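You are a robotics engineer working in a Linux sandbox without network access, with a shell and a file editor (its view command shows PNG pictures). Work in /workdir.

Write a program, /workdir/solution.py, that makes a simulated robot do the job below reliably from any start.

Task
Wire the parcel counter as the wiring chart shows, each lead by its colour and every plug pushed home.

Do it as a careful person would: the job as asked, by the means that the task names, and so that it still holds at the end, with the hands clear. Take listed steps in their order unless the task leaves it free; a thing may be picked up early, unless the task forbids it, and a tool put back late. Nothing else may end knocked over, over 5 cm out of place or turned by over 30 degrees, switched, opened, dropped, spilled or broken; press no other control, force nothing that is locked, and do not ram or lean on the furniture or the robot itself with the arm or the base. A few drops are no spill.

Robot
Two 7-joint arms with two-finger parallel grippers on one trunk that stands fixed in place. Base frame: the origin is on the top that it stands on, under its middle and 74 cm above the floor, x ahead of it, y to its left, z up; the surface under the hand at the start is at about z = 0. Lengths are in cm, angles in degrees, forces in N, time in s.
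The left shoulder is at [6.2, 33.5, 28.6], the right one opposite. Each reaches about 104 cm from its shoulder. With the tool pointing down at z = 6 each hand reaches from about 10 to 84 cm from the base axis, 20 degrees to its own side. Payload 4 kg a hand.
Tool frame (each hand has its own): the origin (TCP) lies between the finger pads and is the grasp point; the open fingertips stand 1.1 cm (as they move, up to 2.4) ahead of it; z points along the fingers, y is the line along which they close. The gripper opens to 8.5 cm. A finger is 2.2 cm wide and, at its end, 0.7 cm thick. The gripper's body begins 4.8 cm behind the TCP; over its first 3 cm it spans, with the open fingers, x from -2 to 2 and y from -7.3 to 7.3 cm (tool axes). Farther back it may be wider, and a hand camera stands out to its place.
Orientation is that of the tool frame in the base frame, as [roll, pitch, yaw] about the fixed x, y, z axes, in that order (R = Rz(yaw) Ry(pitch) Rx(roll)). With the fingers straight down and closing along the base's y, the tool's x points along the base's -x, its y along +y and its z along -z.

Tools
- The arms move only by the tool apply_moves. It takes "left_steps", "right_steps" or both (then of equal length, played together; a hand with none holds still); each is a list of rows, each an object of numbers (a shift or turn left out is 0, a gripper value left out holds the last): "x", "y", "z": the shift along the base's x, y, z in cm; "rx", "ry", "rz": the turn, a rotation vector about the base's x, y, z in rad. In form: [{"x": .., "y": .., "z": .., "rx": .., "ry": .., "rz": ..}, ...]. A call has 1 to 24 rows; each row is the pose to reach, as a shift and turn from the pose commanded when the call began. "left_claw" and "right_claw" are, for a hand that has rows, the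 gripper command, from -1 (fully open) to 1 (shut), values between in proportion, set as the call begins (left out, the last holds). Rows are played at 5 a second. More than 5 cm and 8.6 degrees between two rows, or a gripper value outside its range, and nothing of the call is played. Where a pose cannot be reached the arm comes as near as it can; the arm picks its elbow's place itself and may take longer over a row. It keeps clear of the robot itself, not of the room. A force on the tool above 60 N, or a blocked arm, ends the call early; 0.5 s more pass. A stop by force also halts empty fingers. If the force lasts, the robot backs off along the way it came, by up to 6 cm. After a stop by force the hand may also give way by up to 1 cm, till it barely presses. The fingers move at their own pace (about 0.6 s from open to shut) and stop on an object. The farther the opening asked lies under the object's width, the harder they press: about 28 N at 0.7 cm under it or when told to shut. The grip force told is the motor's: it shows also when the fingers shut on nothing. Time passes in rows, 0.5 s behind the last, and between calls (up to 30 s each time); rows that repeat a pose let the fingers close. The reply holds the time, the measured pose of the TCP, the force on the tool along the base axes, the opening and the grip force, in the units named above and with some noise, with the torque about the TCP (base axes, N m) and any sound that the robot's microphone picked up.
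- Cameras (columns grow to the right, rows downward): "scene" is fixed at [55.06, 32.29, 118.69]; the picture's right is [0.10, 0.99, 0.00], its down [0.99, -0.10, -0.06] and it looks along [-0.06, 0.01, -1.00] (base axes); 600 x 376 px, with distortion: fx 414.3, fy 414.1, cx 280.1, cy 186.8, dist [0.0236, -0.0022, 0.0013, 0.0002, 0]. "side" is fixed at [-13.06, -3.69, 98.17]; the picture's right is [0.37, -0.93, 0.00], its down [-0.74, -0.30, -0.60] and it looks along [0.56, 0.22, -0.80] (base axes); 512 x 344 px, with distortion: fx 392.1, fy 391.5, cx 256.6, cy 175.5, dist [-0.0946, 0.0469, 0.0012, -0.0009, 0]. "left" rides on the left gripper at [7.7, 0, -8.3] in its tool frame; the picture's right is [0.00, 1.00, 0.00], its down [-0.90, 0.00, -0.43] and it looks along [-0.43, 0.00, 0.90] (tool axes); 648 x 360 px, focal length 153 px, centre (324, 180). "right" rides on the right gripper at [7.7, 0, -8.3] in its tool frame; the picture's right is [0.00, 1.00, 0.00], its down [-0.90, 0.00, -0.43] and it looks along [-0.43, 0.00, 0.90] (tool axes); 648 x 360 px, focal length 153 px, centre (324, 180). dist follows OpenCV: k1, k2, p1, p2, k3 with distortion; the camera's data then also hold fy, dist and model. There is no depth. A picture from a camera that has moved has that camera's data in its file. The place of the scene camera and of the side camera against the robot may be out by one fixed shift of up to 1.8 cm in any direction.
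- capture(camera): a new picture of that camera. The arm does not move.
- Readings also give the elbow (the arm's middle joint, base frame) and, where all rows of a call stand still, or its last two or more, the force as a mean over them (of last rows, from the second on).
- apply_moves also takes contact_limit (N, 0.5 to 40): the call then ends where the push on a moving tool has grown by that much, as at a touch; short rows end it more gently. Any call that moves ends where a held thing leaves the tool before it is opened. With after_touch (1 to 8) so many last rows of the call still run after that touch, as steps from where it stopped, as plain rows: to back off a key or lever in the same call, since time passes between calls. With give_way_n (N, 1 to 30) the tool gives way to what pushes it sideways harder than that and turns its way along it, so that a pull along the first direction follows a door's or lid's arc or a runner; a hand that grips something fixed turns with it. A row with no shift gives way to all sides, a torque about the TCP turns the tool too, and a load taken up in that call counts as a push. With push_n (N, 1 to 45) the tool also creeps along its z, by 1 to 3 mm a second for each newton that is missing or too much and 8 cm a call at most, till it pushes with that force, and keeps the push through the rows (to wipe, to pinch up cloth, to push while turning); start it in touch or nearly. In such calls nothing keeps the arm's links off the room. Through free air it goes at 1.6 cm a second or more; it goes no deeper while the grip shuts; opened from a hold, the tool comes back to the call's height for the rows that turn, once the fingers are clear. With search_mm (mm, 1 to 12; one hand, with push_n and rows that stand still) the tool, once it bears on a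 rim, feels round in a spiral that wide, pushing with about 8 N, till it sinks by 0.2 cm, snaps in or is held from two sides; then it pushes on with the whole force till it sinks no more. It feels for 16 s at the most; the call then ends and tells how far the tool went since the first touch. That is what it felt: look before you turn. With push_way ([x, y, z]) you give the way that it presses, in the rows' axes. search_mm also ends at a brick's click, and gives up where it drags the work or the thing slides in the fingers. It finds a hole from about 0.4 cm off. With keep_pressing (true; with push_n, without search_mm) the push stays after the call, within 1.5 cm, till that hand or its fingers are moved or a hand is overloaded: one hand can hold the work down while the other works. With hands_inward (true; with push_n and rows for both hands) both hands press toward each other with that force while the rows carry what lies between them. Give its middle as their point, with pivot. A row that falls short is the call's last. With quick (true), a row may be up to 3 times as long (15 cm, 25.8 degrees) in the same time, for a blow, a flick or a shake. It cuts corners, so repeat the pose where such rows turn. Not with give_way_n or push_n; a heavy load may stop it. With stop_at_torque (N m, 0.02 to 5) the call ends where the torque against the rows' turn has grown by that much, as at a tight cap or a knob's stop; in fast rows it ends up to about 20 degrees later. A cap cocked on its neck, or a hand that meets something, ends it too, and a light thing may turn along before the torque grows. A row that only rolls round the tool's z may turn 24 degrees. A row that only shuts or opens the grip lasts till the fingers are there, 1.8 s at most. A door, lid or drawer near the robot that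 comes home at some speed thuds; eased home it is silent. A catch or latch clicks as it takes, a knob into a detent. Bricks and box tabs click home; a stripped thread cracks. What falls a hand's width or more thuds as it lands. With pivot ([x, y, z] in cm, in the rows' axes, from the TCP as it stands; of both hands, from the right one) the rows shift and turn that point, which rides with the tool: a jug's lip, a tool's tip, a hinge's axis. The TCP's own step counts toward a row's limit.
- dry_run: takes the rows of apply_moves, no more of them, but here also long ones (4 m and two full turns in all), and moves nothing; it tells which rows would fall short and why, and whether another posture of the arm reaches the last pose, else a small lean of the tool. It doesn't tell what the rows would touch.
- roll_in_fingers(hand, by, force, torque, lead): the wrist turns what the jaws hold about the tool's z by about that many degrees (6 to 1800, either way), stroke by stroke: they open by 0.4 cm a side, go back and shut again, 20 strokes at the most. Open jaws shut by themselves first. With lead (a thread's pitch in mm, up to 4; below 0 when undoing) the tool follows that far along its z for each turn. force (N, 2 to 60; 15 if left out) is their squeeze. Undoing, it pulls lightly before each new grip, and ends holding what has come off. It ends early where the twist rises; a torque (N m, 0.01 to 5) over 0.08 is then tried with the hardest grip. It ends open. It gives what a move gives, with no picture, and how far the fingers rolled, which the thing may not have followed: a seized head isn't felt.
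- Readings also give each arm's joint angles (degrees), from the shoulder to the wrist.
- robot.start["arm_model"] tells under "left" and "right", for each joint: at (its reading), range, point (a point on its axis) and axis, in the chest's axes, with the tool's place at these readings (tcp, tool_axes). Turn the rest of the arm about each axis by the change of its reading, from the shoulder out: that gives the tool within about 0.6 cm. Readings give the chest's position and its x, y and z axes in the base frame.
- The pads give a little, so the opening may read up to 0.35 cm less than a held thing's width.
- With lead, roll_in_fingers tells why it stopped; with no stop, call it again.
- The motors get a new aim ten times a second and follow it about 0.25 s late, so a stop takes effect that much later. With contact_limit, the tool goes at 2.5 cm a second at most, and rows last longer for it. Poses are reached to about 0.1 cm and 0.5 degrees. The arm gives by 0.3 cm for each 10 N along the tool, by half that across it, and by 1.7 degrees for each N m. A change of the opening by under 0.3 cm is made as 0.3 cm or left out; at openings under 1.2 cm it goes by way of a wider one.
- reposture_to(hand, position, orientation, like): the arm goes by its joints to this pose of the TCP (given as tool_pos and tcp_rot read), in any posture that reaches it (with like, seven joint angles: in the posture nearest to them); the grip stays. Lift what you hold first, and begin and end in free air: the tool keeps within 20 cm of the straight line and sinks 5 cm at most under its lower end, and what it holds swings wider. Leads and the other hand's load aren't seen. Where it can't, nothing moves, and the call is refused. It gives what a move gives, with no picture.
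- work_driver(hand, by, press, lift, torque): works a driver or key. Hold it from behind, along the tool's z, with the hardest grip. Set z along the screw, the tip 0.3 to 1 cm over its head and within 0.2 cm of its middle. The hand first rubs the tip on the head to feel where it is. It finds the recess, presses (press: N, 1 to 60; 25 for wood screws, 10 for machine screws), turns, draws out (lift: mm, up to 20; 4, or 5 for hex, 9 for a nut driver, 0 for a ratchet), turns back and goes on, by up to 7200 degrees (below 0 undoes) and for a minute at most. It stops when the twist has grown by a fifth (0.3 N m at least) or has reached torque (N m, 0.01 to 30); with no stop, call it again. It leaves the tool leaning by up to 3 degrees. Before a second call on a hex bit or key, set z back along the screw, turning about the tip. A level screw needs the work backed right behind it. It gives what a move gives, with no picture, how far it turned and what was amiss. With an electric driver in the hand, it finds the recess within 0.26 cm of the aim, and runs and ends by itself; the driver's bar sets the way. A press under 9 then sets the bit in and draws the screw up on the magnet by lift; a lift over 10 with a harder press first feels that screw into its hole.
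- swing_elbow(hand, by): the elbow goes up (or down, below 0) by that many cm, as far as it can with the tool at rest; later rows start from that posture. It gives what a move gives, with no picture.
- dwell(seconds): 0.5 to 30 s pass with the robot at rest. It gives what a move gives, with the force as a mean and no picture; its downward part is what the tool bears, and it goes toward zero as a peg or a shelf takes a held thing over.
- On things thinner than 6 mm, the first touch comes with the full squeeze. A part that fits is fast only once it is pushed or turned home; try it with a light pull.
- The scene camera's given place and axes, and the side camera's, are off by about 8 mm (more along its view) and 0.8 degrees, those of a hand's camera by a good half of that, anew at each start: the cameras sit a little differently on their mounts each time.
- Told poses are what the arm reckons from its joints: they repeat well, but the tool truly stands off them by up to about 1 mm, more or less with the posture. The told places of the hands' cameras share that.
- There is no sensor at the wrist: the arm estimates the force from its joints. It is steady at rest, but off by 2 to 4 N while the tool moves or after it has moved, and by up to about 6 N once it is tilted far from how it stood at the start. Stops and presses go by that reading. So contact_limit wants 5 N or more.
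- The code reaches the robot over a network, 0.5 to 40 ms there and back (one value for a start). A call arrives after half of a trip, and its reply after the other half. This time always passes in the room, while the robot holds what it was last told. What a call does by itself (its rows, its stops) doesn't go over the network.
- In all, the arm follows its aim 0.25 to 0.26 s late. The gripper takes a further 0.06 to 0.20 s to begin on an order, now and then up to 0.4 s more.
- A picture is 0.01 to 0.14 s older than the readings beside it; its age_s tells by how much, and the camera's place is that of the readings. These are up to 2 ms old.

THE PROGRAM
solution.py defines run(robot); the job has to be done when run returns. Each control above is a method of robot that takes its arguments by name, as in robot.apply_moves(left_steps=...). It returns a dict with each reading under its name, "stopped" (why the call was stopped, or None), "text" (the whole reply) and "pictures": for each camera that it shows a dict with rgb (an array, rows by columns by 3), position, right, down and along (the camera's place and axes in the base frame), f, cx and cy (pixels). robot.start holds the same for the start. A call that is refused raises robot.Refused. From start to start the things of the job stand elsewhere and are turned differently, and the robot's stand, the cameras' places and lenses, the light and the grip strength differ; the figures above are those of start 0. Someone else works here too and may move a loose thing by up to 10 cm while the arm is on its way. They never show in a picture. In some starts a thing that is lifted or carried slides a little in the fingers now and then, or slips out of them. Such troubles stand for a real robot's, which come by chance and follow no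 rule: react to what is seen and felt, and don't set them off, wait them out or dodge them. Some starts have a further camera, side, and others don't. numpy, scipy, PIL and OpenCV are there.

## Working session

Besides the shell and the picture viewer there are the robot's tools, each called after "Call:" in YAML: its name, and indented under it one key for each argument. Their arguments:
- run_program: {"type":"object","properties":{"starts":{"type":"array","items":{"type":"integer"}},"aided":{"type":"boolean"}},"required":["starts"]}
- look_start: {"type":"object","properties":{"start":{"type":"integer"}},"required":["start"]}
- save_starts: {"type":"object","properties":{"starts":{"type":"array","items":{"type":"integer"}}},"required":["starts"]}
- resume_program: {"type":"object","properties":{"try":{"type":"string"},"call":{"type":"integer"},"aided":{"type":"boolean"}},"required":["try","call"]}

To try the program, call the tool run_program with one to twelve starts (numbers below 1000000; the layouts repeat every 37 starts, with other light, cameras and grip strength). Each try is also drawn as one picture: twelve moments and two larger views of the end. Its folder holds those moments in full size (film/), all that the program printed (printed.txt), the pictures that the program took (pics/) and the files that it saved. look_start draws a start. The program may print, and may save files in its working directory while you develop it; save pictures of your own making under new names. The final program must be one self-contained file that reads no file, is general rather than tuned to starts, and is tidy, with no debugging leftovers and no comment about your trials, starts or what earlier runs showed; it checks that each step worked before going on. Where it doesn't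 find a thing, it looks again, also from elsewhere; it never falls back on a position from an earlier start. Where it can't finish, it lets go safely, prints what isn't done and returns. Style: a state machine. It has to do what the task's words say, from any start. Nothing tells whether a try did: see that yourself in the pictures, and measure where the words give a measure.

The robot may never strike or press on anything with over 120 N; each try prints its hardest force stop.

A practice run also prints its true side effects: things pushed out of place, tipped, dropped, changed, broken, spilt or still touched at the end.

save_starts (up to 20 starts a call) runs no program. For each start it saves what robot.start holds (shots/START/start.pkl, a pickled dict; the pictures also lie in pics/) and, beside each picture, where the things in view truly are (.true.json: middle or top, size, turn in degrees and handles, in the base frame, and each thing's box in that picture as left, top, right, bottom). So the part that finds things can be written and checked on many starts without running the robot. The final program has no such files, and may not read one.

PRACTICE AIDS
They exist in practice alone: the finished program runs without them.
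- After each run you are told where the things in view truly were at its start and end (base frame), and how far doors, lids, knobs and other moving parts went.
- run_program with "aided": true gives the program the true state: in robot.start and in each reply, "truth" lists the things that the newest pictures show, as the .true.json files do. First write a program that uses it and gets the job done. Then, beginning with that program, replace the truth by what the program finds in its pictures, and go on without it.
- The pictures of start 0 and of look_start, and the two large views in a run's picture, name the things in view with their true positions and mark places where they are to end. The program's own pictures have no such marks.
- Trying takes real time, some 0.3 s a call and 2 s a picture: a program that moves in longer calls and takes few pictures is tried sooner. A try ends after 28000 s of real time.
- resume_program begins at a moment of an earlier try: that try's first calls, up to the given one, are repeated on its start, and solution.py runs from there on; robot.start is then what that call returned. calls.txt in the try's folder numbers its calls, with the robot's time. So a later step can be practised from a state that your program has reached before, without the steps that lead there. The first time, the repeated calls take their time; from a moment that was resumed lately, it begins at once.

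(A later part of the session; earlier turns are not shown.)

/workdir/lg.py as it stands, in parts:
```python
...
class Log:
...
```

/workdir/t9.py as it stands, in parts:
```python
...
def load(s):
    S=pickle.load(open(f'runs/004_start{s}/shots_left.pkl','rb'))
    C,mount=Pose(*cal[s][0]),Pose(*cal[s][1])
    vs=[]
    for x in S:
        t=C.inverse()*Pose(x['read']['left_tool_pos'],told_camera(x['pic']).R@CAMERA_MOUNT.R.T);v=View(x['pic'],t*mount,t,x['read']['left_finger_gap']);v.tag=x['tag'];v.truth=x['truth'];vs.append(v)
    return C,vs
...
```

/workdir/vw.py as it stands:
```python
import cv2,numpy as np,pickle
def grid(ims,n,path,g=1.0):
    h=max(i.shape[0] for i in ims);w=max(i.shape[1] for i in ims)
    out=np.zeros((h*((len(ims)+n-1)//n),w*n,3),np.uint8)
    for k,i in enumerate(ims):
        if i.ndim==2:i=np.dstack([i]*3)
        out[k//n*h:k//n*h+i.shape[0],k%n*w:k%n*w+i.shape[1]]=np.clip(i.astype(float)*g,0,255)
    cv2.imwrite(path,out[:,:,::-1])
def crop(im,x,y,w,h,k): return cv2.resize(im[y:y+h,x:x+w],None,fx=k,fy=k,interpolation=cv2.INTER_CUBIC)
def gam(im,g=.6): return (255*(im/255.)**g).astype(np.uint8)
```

View /workdir/v/a.png

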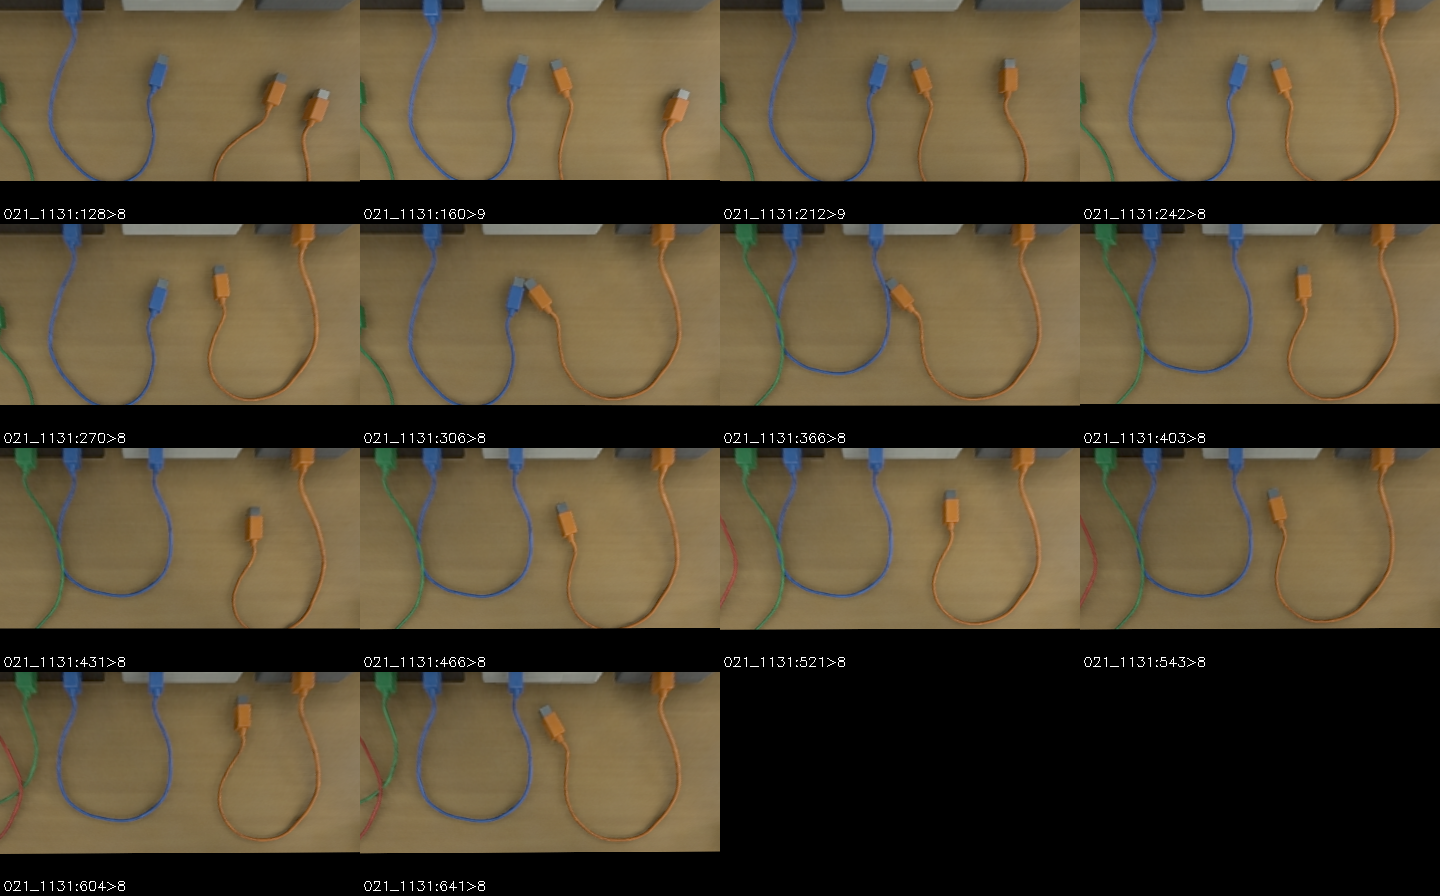

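```bash
cd /workdir && python3 lg.py 021_1131 519 540 | cut -c1-330; python3 - <<'E'
from lg import *
for n in ('021_1131','021_1128','019_92','021_1113','017_95'):
    L=Log(n);s=L.start;print(n,s['right_tool_pos'],s['right_elbow'],s['right_joint angles'],s['chest position'])
    for i in range(0,len(L.log),90):r=L.log[i]['read'];print('   ',i,r['right_elbow'],r['right_joint angles'])
E
```

```text
520 l choose_plug 4 apply {'left_steps': 7, 'left_claw': 0.29} [ -8.1  -16.04  19.93] h0 F [-0. -0.  1.] 2.96   
521 l choose_plug 4 captu {}
524 l inspect_plug 8 apply {'left_steps': 5, 'left_claw': 0.41} [-10.35 -26.71  12.56] h-2 F [-1. -0.  2.] 2.49   
525 l inspect_plug 8 captu {}
532 l plan_grip 8 apply {'left_steps': 3} [ -6.6  -26.78   6.82] h2 F [-2.  1.  1.] 2.49   
533 l grip_plug 8 apply {'left_steps': 9, 'contact_limit': 9} [ -6.59 -26.78   2.87] h2 F [-1.  1.  1.] 2.49   
534 l grip_plug 8 apply {'left_steps': 4, 'left_claw': 0.62} [ -6.6  -26.79   2.87] h2 F [-1.  1.  1.] 1.6   
535 l grip_plug 8 apply {'left_steps': 4, 'left_claw': 1.0} [ -6.6  -26.79   2.87] h2 F [-1.  1.  1.] 1.6   
536 l shift_plug 8 apply {'left_steps': 8} [ -6.67 -22.71   7.66] h0 F [-1. -0.  0.] 1.6   
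537 l lay_down 8 apply {'left_steps': 8, 'contact_limit': 6} [ -6.67 -22.7    3.  ] h0 F [-1. -1.  2.] 1.6   
538 l let_go 8 apply {'left_steps': 4, 'left_claw': 0.41} [ -6.67 -22.7    3.  ] h0 F [-1. -1.  2.] 2.49   
539 l let_go 8 apply {'left_steps': 6} [ -7.56 -22.73   8.43] h0 F [0. 2. 1.] 2.49   
021_1131 [37.54, 0.77, 31.07] [6.62, -3.7, 58.82] [-93.5, -43.1, -93.6, 77.6, 136.7, -96.6, -7.5] [-0.0, -0.0, 28.58]
    0 [6.62, -3.7, 58.82] [-93.5, -43.1, -93.6, 77.6, 136.7, -96.6, -7.5]
    90 [6.62, -3.7, 58.82] [-93.5, -43.2, -93.4, 77.6, 136.6, -96.6, -7.4]
    180 [6.51, -3.7, 58.8] [-93.4, -43.3, -93.4, 77.6, 136.6, -96.7, -7.4]
    270 [6.62, -3.68, 58.82] [-93.5, -43.3, -93.3, 77.6, 136.5, -96.7, -7.3]
    360 [6.59, -3.6, 58.7] [-93.4, -43.3, -93.2, 77.6, 136.5, -96.7, -7.3]
    450 [6.6, -3.59, 58.72] [-93.4, -43.4, -93.2, 77.6, 136.4, -96.8, -7.3]
    540 [6.5, -3.6, 58.69] [-93.4, -43.4, -93.1, 77.6, 136.4, -96.8, -7.3]
    630 [6.49, -3.61, 58.69] [-93.4, -43.4, -93.1, 77.6, 136.3, -96.8, -7.2]
    720 [6.51, -3.6, 58.7] [-93.4, -43.5, -93.0, 77.6, 136.3, -96.9, -7.2]
021_1128 [37.34, -33.59, 24.41] [23.2, -5.5, 55.29] [-123.7, -49.7, -68.5, 112.2, -45.2, 90.8, -115.8] [-0.01, -0.0, 28.59]
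    0 [23.2, -5.5, 55.29] [-123.7, -49.7, -68.5, 112.2, -45.2, 90.8, -115.8]
    90 [23.2, -5.52, 55.39] [-123.7, -49.7, -68.5, 112.2, -45.2, 90.8, -115.8]
    180 [23.2, -5.5, 55.4] [-123.7, -49.7, -68.5, 112.2, -45.2, 90.8, -115.8]
    270 [23.2, -5.5, 55.4] [-123.7, -49.7, -68.5, 112.2, -45.2, 90.8, -115.8]
    360 [23.2, -5.5, 55.4] [-123.7, -49.7, -68.5, 112.2, -45.2, 90.7, -115.8]
    450 [23.2, -5.5, 55.4] [-123.7, -49.6, -68.5, 112.2, -45.2, 90.7, -115.9]
    540 [23.2, -5.5, 55.4] [-123.7, -49.6, -68.6, 112.2, -45.2, 90.7, -115.9]
    630 [23.2, -5.5, 55.4] [-123.7, -49.6, -68.6, 112.2, -45.1, 90.7, -115.9]
    720 [23.2, -5.5, 55.4] [-123.6, -49.6, -68.6, 112.2, -45.1, 90.7, -115.9]
019_92 [37.37, -33.51, 24.43] [21.0, -6.79, 57.91] [-121.6, -45.1, -72.2, 112.1, -42.5, 86.2, -120.4] [-0.02, -0.02, 28.58]
    0 [21.0, -6.79, 57.91] [-121.6, -45.1, -72.2, 112.1, -42.5, 86.2, -120.4]
    90 [21.02, -6.79, 57.9] [-121.6, -45.1, -72.2, 112.1, -42.5, 86.2, -120.4]
    180 [21.01, -6.81, 57.88] [-121.6, -45.1, -72.2, 112.1, -42.5, 86.2, -120.4]
    270 [21.01, -6.81, 57.9] [-121.6, -45.1, -72.2, 112.1, -42.5, 86.2, -120.4]
    360 [21.0, -6.8, 57.91] [-121.6, -45.1, -72.2, 112.1, -42.5, 86.2, -120.4]
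021_1113 [37.39, -33.52, 24.42] [16.19, -11.59, 63.4] [-118.2, -33.4, -82.0, 112.1, -34.2, 75.9, -132.8] [0.01, 0.0, 28.58]
    0 [16.19, -11.59, 63.4] [-118.2, -33.4, -82.0, 112.1, -34.2, 75.9, -132.8]
    90 [16.3, -11.59, 63.31] [-118.2, -33.5, -82.0, 112.1, -34.3, 75.9, -132.7]
    180 [16.3, -11.52, 63.28] [-118.3, -33.6, -81.9, 112.1, -34.4, 76.0, -132.6]
    270 [16.3, -11.52, 63.28] [-118.3, -33.7, -81.8, 112.1, -34.5, 76.1, -132.5]
    360 [16.39, -11.4, 63.22] [-118.3, -33.8, -81.7, 112.1, -34.5, 76.2, -132.4]
017_95 [37.38, -33.55, 24.43] [15.41, -54.58, 63.5] [110.9, -34.8, 81.1, 115.2, 35.9, 74.4, 137.2] [0.0, 0.0, 28.58]
    0 [15.41, -54.58, 63.5] [110.9, -34.8, 81.1, 115.2, 35.9, 74.4, 137.2]
    90 [15.41, -54.58, 63.5] [111.0, -34.9, 81.1, 115.2, 36.0, 74.4, 137.1]
    180 [15.39, -54.61, 63.38] [111.0, -34.9, 81.1, 115.2, 36.0, 74.4, 137.1]
    270 [15.52, -54.69, 63.41] [111.0, -35.0, 81.0, 115.2, 36.1, 74.5, 137.0]
```

Call:
save_starts:
  starts: [1131,1128,2001,2002,2003,2004,2005,2006,2007,2008,2009,2010,2011,2012,2013,2014,2015,2016,2017,2018]

```text
shots/1131: start.pkl, pics/000_scene.true.json, pics/000_right.true.json, pics/000_left.true.json, pics/000_side.true.json
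shots/1128: start.pkl, pics/000_scene.true.json, pics/000_right.true.json, pics/000_left.true.json, pics/000_side.true.json
shots/2001: start.pkl, pics/000_scene.true.json, pics/000_right.true.json, pics/000_left.true.json, pics/000_side.true.json
shots/2002: start.pkl, pics/000_scene.true.json, pics/000_right.true.json, pics/000_left.true.json, pics/000_side.true.json
shots/2003: start.pkl, pics/000_scene.true.json, pics/000_right.true.json, pics/000_left.true.json, pics/000_side.true.json
shots/2004: start.pkl, pics/000_scene.true.json, pics/000_right.true.json, pics/000_left.true.json, pics/000_side.true.json
shots/2005: start.pkl, pics/000_scene.true.json, pics/000_right.true.json, pics/000_left.true.json, pics/000_side.true.json
shots/2006: start.pkl, pics/000_scene.true.json, pics/000_right.true.json, pics/000_left.true.json, pics/000_side.true.json
shots/2007: start.pkl, pics/000_scene.true.json, pics/000_right.true.json, pics/000_left.true.json, pics/000_side.true.json
shots/2008: start.pkl, pics/000_scene.true.json, pics/000_right.true.json, pics/000_left.true.json, pics/000_side.true.json
shots/2009: start.pkl, pics/000_scene.true.json, pics/000_right.true.json, pics/000_left.true.json, pics/000_side.true.json
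shots/2010: start.pkl, pics/000_scene.true.json, pics/000_right.true.json, pics/000_left.true.json, pics/000_side.true.json
shots/2011: start.pkl, pics/000_scene.true.json, pics/000_right.true.json, pics/000_left.true.json, pics/000_side.true.json
shots/2012: start.pkl, pics/000_scene.true.json, pics/000_right.true.json, pics/000_left.true.json, pics/000_side.true.json
shots/2013: start.pkl, pics/000_scene.true.json, pics/000_right.true.json, pics/000_left.true.json, pics/000_side.true.json
shots/2014: start.pkl, pics/000_scene.true.json, pics/000_right.true.json, pics/000_left.true.json, pics/000_side.true.json
shots/2015: start.pkl, pics/000_scene.true.json, pics/000_right.true.json, pics/000_left.true.json, pics/000_side.true.json
shots/2016: start.pkl, pics/000_scene.true.json, pics/000_right.true.json, pics/000_left.true.json, pics/000_side.true.json
shots/2017: start.pkl, pics/000_scene.true.json, pics/000_right.true.json, pics/000_left.true.json, pics/000_side.true.json
shots/2018: start.pkl, pics/000_scene.true.json, pics/000_right.true.json, pics/000_left.true.json, pics/000_side.true.json
```

```bash
cd /workdir && cat mock.py mf.py; cat > t37.py <<'E'
import pickle,glob,numpy as np
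G={}
for f in glob.glob('shots/*/start.pkl'):
    n=int(f.split('/')[1]);s=pickle.load(open(f,'rb'))
    for side in('right','left'):
        k=(side,)+tuple((np.array(s[side+'_tool_pos'])/4).round()*4)+tuple((np.array(s[side+'_elbow'])/5).round()*5)
        G.setdefault(k,[]).append(n)
for k in sorted(G):print(k[0],[int(x) for x in k[1:]],len(G[k]),' '.join('%d(%d)'%(n,n%37) for n in sorted(G[k])[:9]))
E
python3 t37.py
```

```text
import core,pickle,json,glob,time,sys,os,traceback
from core import *
np.set_printoptions(precision=2,suppress=True,linewidth=190)
KIND=dict(yellow=DATA,red=POWER,green=DATA,blue=LAN,orange=LAN)
NAMES=dict(y='yellow',r='red',g='green',b='blue',o='orange')
real_find=core.find_counter
def layout(s):
    f=f'shots/{s}/layout.pkl'
    d=pickle.load(open(f'shots/{s}/start.pkl','rb'))
    if not os.path.exists(f):
        C=real_find([View(p,told_camera(p)) for p in d['pictures'].values()]);P=[]
        for g in glob.glob(f'shots/{s}/pics/*.true.json'):
            for t in json.load(open(g))['things']:
                if t['name'].endswith(' plug'):
                    col=t['name'].split()[0];k=KIND[col];p=level(*t['centre'],t['yaw']+90)*Pose(((3.6+k.nose)/2-k.nose,0,0))
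                    if all(np.linalg.norm(p.p-q[1])>.5 for q in P):P.append((col,p.p,p.R))
        pickle.dump(((C.p,C.R),P),open(f,'wb'))
    C,P=pickle.load(open(f,'rb'))
    return d,Pose(*C),[[c,Pose(p,R)] for c,p,R in P]
class Mock:
    class Refused(Exception):pass
    def __init__(s,n):
        s.start,s.C,s.plugs=layout(n);s.r=dict(s.start);s.cell=Cell(s);s.arms={a.side:a for a in s.cell.arms};s.held={};s.t=0;s.n=Counter();s.ev=[];s.home=set();s.worst=[1,'']
        for i,c in enumerate(KIND):
            have=[p for k,p in s.plugs if k==c]
            if not have: have=[s.C*level(-10,34-17*i,KIND[c].height/2)];s.plugs.append([c,have[0]]);s.ev.append('synth')
            if len(have)==1:s.plugs.append([c,have[0]*Pose((0,-5.5,0))]);s.ev.append('synth')
    def set(s,side,q):
        pts,_,R=s.arms[side].forward(q);s.r=dict(s.r);s.r[side+'_joint angles']=q[0].tolist();s.r[side+'_tool_pos']=pts[0,-1].tolist();s.r[side+'_tcp_rot']=Rotation.from_matrix(R[0]).as_euler('xyz',degrees=True).tolist();s.cell.readings=s.r
        if side in s.held:i,h=s.held[side];s.plugs[i][1]=s.arms[side].pose*h
    def apply_moves(s,**k):
        s.n['move']+=1;side='left' if 'left_steps' in k else 'right';a=s.arms[side];p0=a.pose;rows=k[side+'_steps'];s.r['text']='';s.r['stopped']=None
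        if not 1<=len(rows)<=24: raise s.Refused('rows %d'%len(rows))
        if side+'_claw' in k:
            g=(1-k[side+'_claw'])*8.5/2
            if g>.5:s.held.pop(side,None)
            else:
                for i,(c,p) in enumerate(s.plugs):
                    if np.linalg.norm(p.apply((-1.5,0,0))-p0.apply((0,0,2)))<2.2:s.held[side]=(i,p0.inverse()*p);g=KIND[c].width
            s.r[side+'_finger_gap']=g
        last=p0
        for r in rows:
            p=Pose(p0.p+(r['x'],r['y'],r['z']),Rotation.from_rotvec((r['rx'],r['ry'],r['rz'])).as_matrix()@p0.R)
            d,w=last.way_to(p);last=p
            if np.linalg.norm(d)>5 or np.linalg.norm(w)>.15:raise s.Refused('long row')
            q,ok=a.solve(a.posture,p,5);lo,hi=a.model['range'].T
            if (q<lo).any() or (q>hi).any():w='LIM%s@'%(np.flatnonzero((q<lo)|(q>hi))+1)+'>'.join('%s'%f.name[:7] for f in traceback.extract_stack()[3:-2]);s.ev+=[w]*(s.ev[-1:]!=[w]);q=np.clip(q,lo,hi)
            o=a.pose;s.set(side,q);s.t+=.2
            if abs(s.r[side+'_finger_gap']-.8)<.01 and o.p[2]<3.5 and abs(a.pose.p[2]-o.p[2])<.05:
                for pl in s.plugs:
                    if np.linalg.norm(pl[1].apply((-1.4,0,0))-o.apply((0,0,2.4)))<4:pl[1]=pl[1].moved(*(a.pose.p-o.p)[:2]);s.ev+=['raked']*(s.ev[-1]!='raked')
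            if side in s.held and k.get('contact_limit',0)>20 and (s.C.inverse()*s.plugs[s.held[side][0]][1]).p[0]>0:s.r['text']='heard: snap';s.home.add(s.held[side][0]);s.r['stopped']='x';break
        s.t+=.5;return s.r
    def reposture_to(s,hand,position,orientation,like):
        s.n['rep']+=1;q,ok=s.arms[hand].solve(np.array([like]),Pose(position,turned('xyz',orientation)),9);s.set(hand,q);s.t+=2;return s.r
    def dry_run(s,**k):s.n['dry']+=1;return dict(text='')
    def capture(s,camera):
        s.n['pic']+=1;c=s.arms[camera].pose*CAMERA_MOUNT
        return dict(pictures={camera:dict(rgb=np.tile(WOOD,(360,648,1)),position=c.p,right=c.R[:,0],down=c.R[:,1],along=c.R[:,2],f=153,cx=324,cy=180)})
def test(n,verbose=False):
    m=Mock(n);Ci=m.C.inverse()
    core.find_counter=lambda v:m.C;core.mount_error=lambda *a:Pose();core.counter_error=lambda v:(m.ev.append('sv%d'%len(v)),Pose())[1]
    core.chart_colours=lambda v:dict(zip(SOCKETS,[NAMES[c] for c in 'yrgyrgbboo']))
    def vis(v,p):
        px=v.project(p.p);return 0<px[0]<647 and 0<px[1]<359 and abs(p.p[1]-v.camera.p[1])<1.2*v.camera.p[2]
    core.loose_plugs=lambda v,c,k,f:[Plug(c,k,Ci*p,1) for i,(cc,p) in enumerate(m.plugs) if cc==c and i not in m.home and vis(v,Ci*p) and values_at(v.unhidden(),v.project((Ci*p).apply((-1.4,0,0)))[None])[0]>0]
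    def fp(v,c,k,g,f):
        p=min([Ci*p for cc,p in m.plugs if cc==c],key=lambda p:np.linalg.norm(p.p-g.p));return Plug(c,k,p,float(np.linalg.norm(p.p-g.p)<1))
    core.fit_plug=fp
    core.View.share=lambda s,c:np.zeros((360,648),np.float32)
    core.print=lambda *a:m.ev.append(' '.join(map(str,a)))
    if not hasattr(Arm,'_begin'):Arm._begin=Arm.begin
    def begin(a,plan,gap=None):
        st=[f.name for f in traceback.extract_stack() if f.name in vars(Job) or f.name=='park'][-1]
        if verbose or plan.ease<.5 or plan.postures or (st=='go_over' and plan.option):m.ev.append('%s:%s%s o%d e%.2f%s'%(a.side[0].upper(),st[:6],SOCKETS.index(job.socket) if job.socket else '',plan.option,plan.ease,'*'*bool(plan.postures)))
        a._begin(plan,gap)
    Arm.begin=begin
    t0=time.time();job=Job(m)
    try:job.run()
    except Exception:m.ev.append(traceback.format_exc()[-700:])
    print(n,m.C.p[:2].round(),round(m.C.heading),dict(m.n),'t%.0f cpu%.0f'%(m.t,time.time()-t0),' | '.join(m.ev)[:None if verbose else 900],flush=True)
if __name__=='__main__':
    for n in sys.argv[1:]:test(int(n.strip('v')),'v' in n)
import sys,re
for l in sys.stdin:
    h,_,r=l.strip().partition(' cpu');ev=r.partition(' ')[2].split(' | ')
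    o=' | '.join(dict.fromkeys(e for e in ev if not re.search(r'o\d+ e(1.00|0.[3-9])',e) and e not in('synth','Every plug is home.','sv6')))[:400]
    if o or r.count('*')>7:print(h.split()[0],'rep',r.count('*'),o)
left [16, 64, 32, 5, 35, 70] 1 35(35)
left [32, 20, 36, 5, 35, 70] 1 36(36)
left [32, 32, 40, 10, 55, 65] 1 17(17)
left [32, 36, 40, 0, 20, 70] 2 2004(6) 2008(10)
left [32, 44, 40, 5, 25, 70] 1 2009(11)
left [32, 44, 40, 5, 30, 70] 2 32(32) 2017(19)
left [32, 52, 40, 5, 35, 70] 1 16(16)
left [36, 12, 40, 10, 35, 70] 1 15(15)
left [36, 44, 40, 10, 35, 70] 1 2016(18)
left [36, 48, 32, 10, 35, 70] 1 23(23)
left [36, 48, 36, 10, 35, 70] 2 11(11) 2002(4)
left [36, 52, 32, 10, 35, 70] 1 2(2)
left [36, 52, 36, 10, 35, 70] 5 3(3) 7(7) 9(9) 20(20) 27(27)
left [36, 52, 40, 10, 35, 70] 2 31(31) 2006(8)
left [36, 56, 40, 15, 35, 70] 1 2011(13)
left [40, 44, 32, 10, 30, 70] 3 8(8) 14(14) 2015(17)
left [40, 44, 32, 10, 35, 70] 1 13(13)
left [40, 44, 40, 10, 35, 70] 1 19(19)
left [40, 48, 32, 15, 35, 70] 1 26(26)
left [40, 48, 36, 10, 35, 70] 1 2018(20)
left [40, 48, 36, 15, 30, 70] 1 21(21)
left [40, 48, 40, 10, 35, 70] 5 10(10) 18(18) 24(24) 28(28) 30(30)
left [40, 52, 36, 15, 35, 70] 1 2007(9)
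left [40, 52, 40, 10, 35, 70] 2 1(1) 29(29)
left [40, 56, 40, 15, 35, 70] 1 4(4)
left [40, 64, 32, 20, 40, 70] 1 12(12)
left [44, -4, 40, 25, 20, 65] 1 2003(5)
left [44, 16, 36, 15, 35, 70] 2 34(34) 2013(15)
left [44, 44, 32, 15, 30, 70] 1 6(6)
left [44, 44, 36, 15, 30, 70] 1 0(0)
left [44, 44, 40, 15, 30, 70] 1 2001(3)
left [44, 48, 32, 15, 30, 70] 1 33(33)
left [44, 48, 40, 20, 30, 70] 1 1128(18)
left [44, 52, 36, 20, 30, 70] 2 1131(21) 2012(14)
left [44, 56, 36, 20, 35, 70] 1 2014(16)
left [44, 60, 32, 20, 40, 65] 1 2010(12)
left [44, 64, 32, 20, 40, 65] 1 22(22)
left [48, 48, 32, 20, 30, 70] 1 2005(7)
left [48, 60, 32, 25, 40, 65] 1 25(25)
left [56, -4, 32, 30, 20, 60] 1 5(5)
right [36, -44, 36, 10, -35, 70] 1 2003(5)
right [36, -32, 24, 15, -55, 60] 1 2010(12)
right [36, -32, 24, 15, -55, 65] 19 3(3) 4(4) 8(8) 9(9) 11(11) 16(16) 19(19) 20(20) 21(21)
right [36, -32, 24, 15, -10, 60] 6 7(7) 10(10) 18(18) 2001(3) 2015(17) 2016(18)
right [36, -32, 24, 15, -10, 65] 13 0(0) 1(1) 12(12) 13(13) 14(14) 17(17) 23(23) 24(24) 25(25)
right [36, -32, 24, 20, -10, 60] 4 6(6) 22(22) 29(29) 2017(19)
right [36, -32, 24, 20, -5, 55] 2 2(2) 2007(9)
right [36, -32, 24, 25, -5, 55] 4 26(26) 31(31) 1128(18) 2005(7)
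right [36, -12, 40, 10, -35, 70] 1 34(34)
right [36, 0, 32, 5, -5, 60] 2 1131(21) 2011(13)
right [40, -20, 32, 20, -40, 70] 1 15(15)
right [40, -20, 36, 15, -40, 70] 1 36(36)
right [44, -16, 36, 15, -35, 70] 1 2013(15)
right [48, -52, 36, 25, -35, 65] 1 5(5)
```

Call:
save_starts:
  starts: [2019,2020,2021,2022,2023,2024,2025,2026,2027,2028,2029,2030,2031,2032,2033,2034,2035,2036,2037,2038]

```text
shots/2019: start.pkl, pics/000_scene.true.json, pics/000_right.true.json, pics/000_left.true.json, pics/000_side.true.json
shots/2020: start.pkl, pics/000_scene.true.json, pics/000_right.true.json, pics/000_left.true.json, pics/000_side.true.json
shots/2021: start.pkl, pics/000_scene.true.json, pics/000_right.true.json, pics/000_left.true.json, pics/000_side.true.json
shots/2022: start.pkl, pics/000_scene.true.json, pics/000_right.true.json, pics/000_left.true.json, pics/000_side.true.json
shots/2023: start.pkl, pics/000_scene.true.json, pics/000_right.true.json, pics/000_left.true.json, pics/000_side.true.json
shots/2024: start.pkl, pics/000_scene.true.json, pics/000_right.true.json, pics/000_left.true.json, pics/000_side.true.json
shots/2025: start.pkl, pics/000_scene.true.json, pics/000_right.true.json, pics/000_left.true.json, pics/000_side.true.json
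shots/2026: start.pkl, pics/000_scene.true.json, pics/000_right.true.json, pics/000_left.true.json, pics/000_side.true.json
shots/2027: start.pkl, pics/000_scene.true.json, pics/000_right.true.json, pics/000_left.true.json, pics/000_side.true.json
shots/2028: start.pkl, pics/000_scene.true.json, pics/000_right.true.json, pics/000_left.true.json, pics/000_side.true.json
shots/2029: start.pkl, pics/000_scene.true.json, pics/000_right.true.json, pics/000_left.true.json, pics/000_side.true.json
shots/2030: start.pkl, pics/000_scene.true.json, pics/000_right.true.json, pics/000_left.true.json, pics/000_side.true.json
shots/2031: start.pkl, pics/000_scene.true.json, pics/000_right.true.json, pics/000_left.true.json, pics/000_side.true.json
shots/2032: start.pkl, pics/000_scene.true.json, pics/000_right.true.json, pics/000_left.true.json, pics/000_side.true.json
shots/2033: start.pkl, pics/000_scene.true.json, pics/000_right.true.json, pics/000_left.true.json, pics/000_side.true.json
shots/2034: start.pkl, pics/000_scene.true.json, pics/000_right.true.json, pics/000_left.true.json, pics/000_side.true.json
shots/2035: start.pkl, pics/000_scene.true.json, pics/000_right.true.json, pics/000_left.true.json, pics/000_side.true.json
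shots/2036: start.pkl, pics/000_scene.true.json, pics/000_right.true.json, pics/000_left.true.json, pics/000_side.true.json
shots/2037: start.pkl, pics/000_scene.true.json, pics/000_right.true.json, pics/000_left.true.json, pics/000_side.true.json
shots/2038: start.pkl, pics/000_scene.true.json, pics/000_right.true.json, pics/000_left.true.json, pics/000_side.true.json
```

Call:
save_starts:
  starts: [2039,2040,2041,2042,2043,2044,2045,2046,2047,2048,2049,2050,2051,2052,2053,2054,2055,2056,2057,2058]

```text
shots/2039: start.pkl, pics/000_scene.true.json, pics/000_right.true.json, pics/000_left.true.json, pics/000_side.true.json
shots/2040: start.pkl, pics/000_scene.true.json, pics/000_right.true.json, pics/000_left.true.json, pics/000_side.true.json
shots/2041: start.pkl, pics/000_scene.true.json, pics/000_right.true.json, pics/000_left.true.json, pics/000_side.true.json
shots/2042: start.pkl, pics/000_scene.true.json, pics/000_right.true.json, pics/000_left.true.json, pics/000_side.true.json
shots/2043: start.pkl, pics/000_scene.true.json, pics/000_right.true.json, pics/000_left.true.json, pics/000_side.true.json
shots/2044: start.pkl, pics/000_scene.true.json, pics/000_right.true.json, pics/000_left.true.json, pics/000_side.true.json
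shots/2045: start.pkl, pics/000_scene.true.json, pics/000_right.true.json, pics/000_left.true.json, pics/000_side.true.json
shots/2046: start.pkl, pics/000_scene.true.json, pics/000_right.true.json, pics/000_left.true.json, pics/000_side.true.json
shots/2047: start.pkl, pics/000_scene.true.json, pics/000_right.true.json, pics/000_left.true.json, pics/000_side.true.json
shots/2048: start.pkl, pics/000_scene.true.json, pics/000_right.true.json, pics/000_left.true.json, pics/000_side.true.json
shots/2049: start.pkl, pics/000_scene.true.json, pics/000_right.true.json, pics/000_left.true.json, pics/000_side.true.json
shots/2050: start.pkl, pics/000_scene.true.json, pics/000_right.true.json, pics/000_left.true.json, pics/000_side.true.json
shots/2051: start.pkl, pics/000_scene.true.json, pics/000_right.true.json, pics/000_left.true.json, pics/000_side.true.json
shots/2052: start.pkl, pics/000_scene.true.json, pics/000_right.true.json, pics/000_left.true.json, pics/000_side.true.json
shots/2053: start.pkl, pics/000_scene.true.json, pics/000_right.true.json, pics/000_left.true.json, pics/000_side.true.json
shots/2054: start.pkl, pics/000_scene.true.json, pics/000_right.true.json, pics/000_left.true.json, pics/000_side.true.json
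shots/2055: start.pkl, pics/000_scene.true.json, pics/000_right.true.json, pics/000_left.true.json, pics/000_side.true.json
shots/2056: start.pkl, pics/000_scene.true.json, pics/000_right.true.json, pics/000_left.true.json, pics/000_side.true.json
shots/2057: start.pkl, pics/000_scene.true.json, pics/000_right.true.json, pics/000_left.true.json, pics/000_side.true.json
shots/2058: start.pkl, pics/000_scene.true.json, pics/000_right.true.json, pics/000_left.true.json, pics/000_side.true.json
```

Call:
save_starts:
  starts: [2059,2060,2061,2062,2063,2064,2065,2066,2067,2068,2069,2070,2071,2072,2073,2074,2077,2085,2090,2093]

```text
shots/2059: start.pkl, pics/000_scene.true.json, pics/000_right.true.json, pics/000_left.true.json, pics/000_side.true.json
shots/2060: start.pkl, pics/000_scene.true.json, pics/000_right.true.json, pics/000_left.true.json, pics/000_side.true.json
shots/2061: start.pkl, pics/000_scene.true.json, pics/000_right.true.json, pics/000_left.true.json, pics/000_side.true.json
shots/2062: start.pkl, pics/000_scene.true.json, pics/000_right.true.json, pics/000_left.true.json, pics/000_side.true.json
shots/2063: start.pkl, pics/000_scene.true.json, pics/000_right.true.json, pics/000_left.true.json, pics/000_side.true.json
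shots/2064: start.pkl, pics/000_scene.true.json, pics/000_right.true.json, pics/000_left.true.json, pics/000_side.true.json
shots/2065: start.pkl, pics/000_scene.true.json, pics/000_right.true.json, pics/000_left.true.json, pics/000_side.true.json
shots/2066: start.pkl, pics/000_scene.true.json, pics/000_right.true.json, pics/000_left.true.json, pics/000_side.true.json
shots/2067: start.pkl, pics/000_scene.true.json, pics/000_right.true.json, pics/000_left.true.json, pics/000_side.true.json
shots/2068: start.pkl, pics/000_scene.true.json, pics/000_right.true.json, pics/000_left.true.json, pics/000_side.true.json
shots/2069: start.pkl, pics/000_scene.true.json, pics/000_right.true.json, pics/000_left.true.json, pics/000_side.true.json
shots/2070: start.pkl, pics/000_scene.true.json, pics/000_right.true.json, pics/000_left.true.json, pics/000_side.true.json
shots/2071: start.pkl, pics/000_scene.true.json, pics/000_right.true.json, pics/000_left.true.json, pics/000_side.true.json
shots/2072: start.pkl, pics/000_scene.true.json, pics/000_right.true.json, pics/000_left.true.json, pics/000_side.true.json
shots/2073: start.pkl, pics/000_scene.true.json, pics/000_right.true.json, pics/000_left.true.json, pics/000_side.true.json
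shots/2074: start.pkl, pics/000_scene.true.json, pics/000_right.true.json, pics/000_left.true.json, pics/000_side.true.json
shots/2077: start.pkl, pics/000_scene.true.json, pics/000_right.true.json, pics/000_left.true.json, pics/000_side.true.json
shots/2085: start.pkl, pics/000_scene.true.json, pics/000_right.true.json, pics/000_left.true.json, pics/000_side.true.json
shots/2090: start.pkl, pics/000_scene.true.json, pics/000_right.true.json, pics/000_left.true.json, pics/000_side.true.json
shots/2093: start.pkl, pics/000_scene.true.json, pics/000_right.true.json, pics/000_left.true.json, pics/000_side.true.json
```

```bash
cd /workdir && python3 t37.py | grep -v "left \[[34][0-9], [456][0-9], " ; python3 - <<'E'
from lg import *
ims=[cv2.resize(gam(cv2.imread('shots/%d/pics/000_%s.png'%(n,c))[:,:,::-1],.75),(640,400)) for n in(1131,2011,1128) for c in('scene','side','right')]
os.remove('v/a.png');grid(ims,3,'v/a.png')
E
```

```text
left [16, 64, 32, 5, 35, 70] 1 35(35)
left [28, 44, 40, 5, 30, 70] 1 2067(32)
left [32, 20, 36, 5, 35, 70] 1 36(36)
left [32, 32, 40, 0, 25, 70] 1 2060(25)
left [32, 32, 40, 10, 55, 65] 2 17(17) 2033(35)
left [32, 36, 40, 0, 20, 70] 2 2004(6) 2008(10)
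left [36, 12, 40, 10, 35, 70] 1 15(15)
left [36, 16, 40, 10, 35, 70] 2 2032(34) 2050(15)
left [40, 20, 32, 15, 40, 70] 1 2071(36)
left [44, -8, 36, 25, 15, 60] 1 2040(5)
left [44, -4, 40, 25, 20, 65] 1 2003(5)
left [44, 16, 32, 20, 35, 70] 1 2034(36)
left [44, 16, 36, 15, 35, 70] 3 34(34) 2013(15) 2069(34)
left [56, -4, 28, 30, 15, 60] 1 2077(5)
left [56, -4, 32, 30, 20, 60] 1 5(5)
right [36, -44, 36, 10, -35, 70] 1 2003(5)
right [36, -32, 24, 15, -55, 60] 2 2010(12) 2020(22)
right [36, -32, 24, 15, -55, 65] 41 3(3) 4(4) 8(8) 9(9) 11(11) 16(16) 19(19) 20(20) 21(21)
right [36, -32, 24, 15, -10, 60] 14 7(7) 10(10) 18(18) 2001(3) 2015(17) 2016(18) 2025(27) 2045(10) 2049(14)
right [36, -32, 24, 15, -10, 65] 26 0(0) 1(1) 12(12) 13(13) 14(14) 17(17) 23(23) 24(24) 25(25)
right [36, -32, 24, 20, -10, 60] 7 6(6) 22(22) 29(29) 2017(19) 2033(35) 2041(6) 2074(2)
right [36, -32, 24, 20, -5, 55] 3 2(2) 2007(9) 2031(33)
right [36, -32, 24, 20, -5, 60] 1 2037(2)
right [36, -32, 24, 25, -5, 55] 7 26(26) 31(31) 1128(18) 2005(7) 2026(28) 2053(18) 2062(27)
right [36, -24, 24, 15, 0, 55] 1 2055(20)
right [36, -16, 40, 10, -35, 70] 1 2069(34)
right [36, -12, 40, 10, -35, 70] 1 34(34)
right [36, -12, 40, 10, -30, 70] 1 2050(15)
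right [36, 0, 32, 5, -5, 60] 2 1131(21) 2011(13)
right [40, -56, 32, 20, -35, 70] 1 2040(5)
right [40, -48, 32, 15, -30, 70] 1 2077(5)
right [40, -20, 32, 20, -40, 70] 1 15(15)
right [40, -20, 36, 15, -40, 70] 1 36(36)
right [44, -16, 36, 15, -35, 70] 2 2013(15) 2034(36)
right [44, -16, 36, 20, -35, 70] 1 2071(36)
right [44, -12, 32, 20, -35, 70] 1 2032(34)
right [48, -52, 36, 25, -35, 65] 1 5(5)
```

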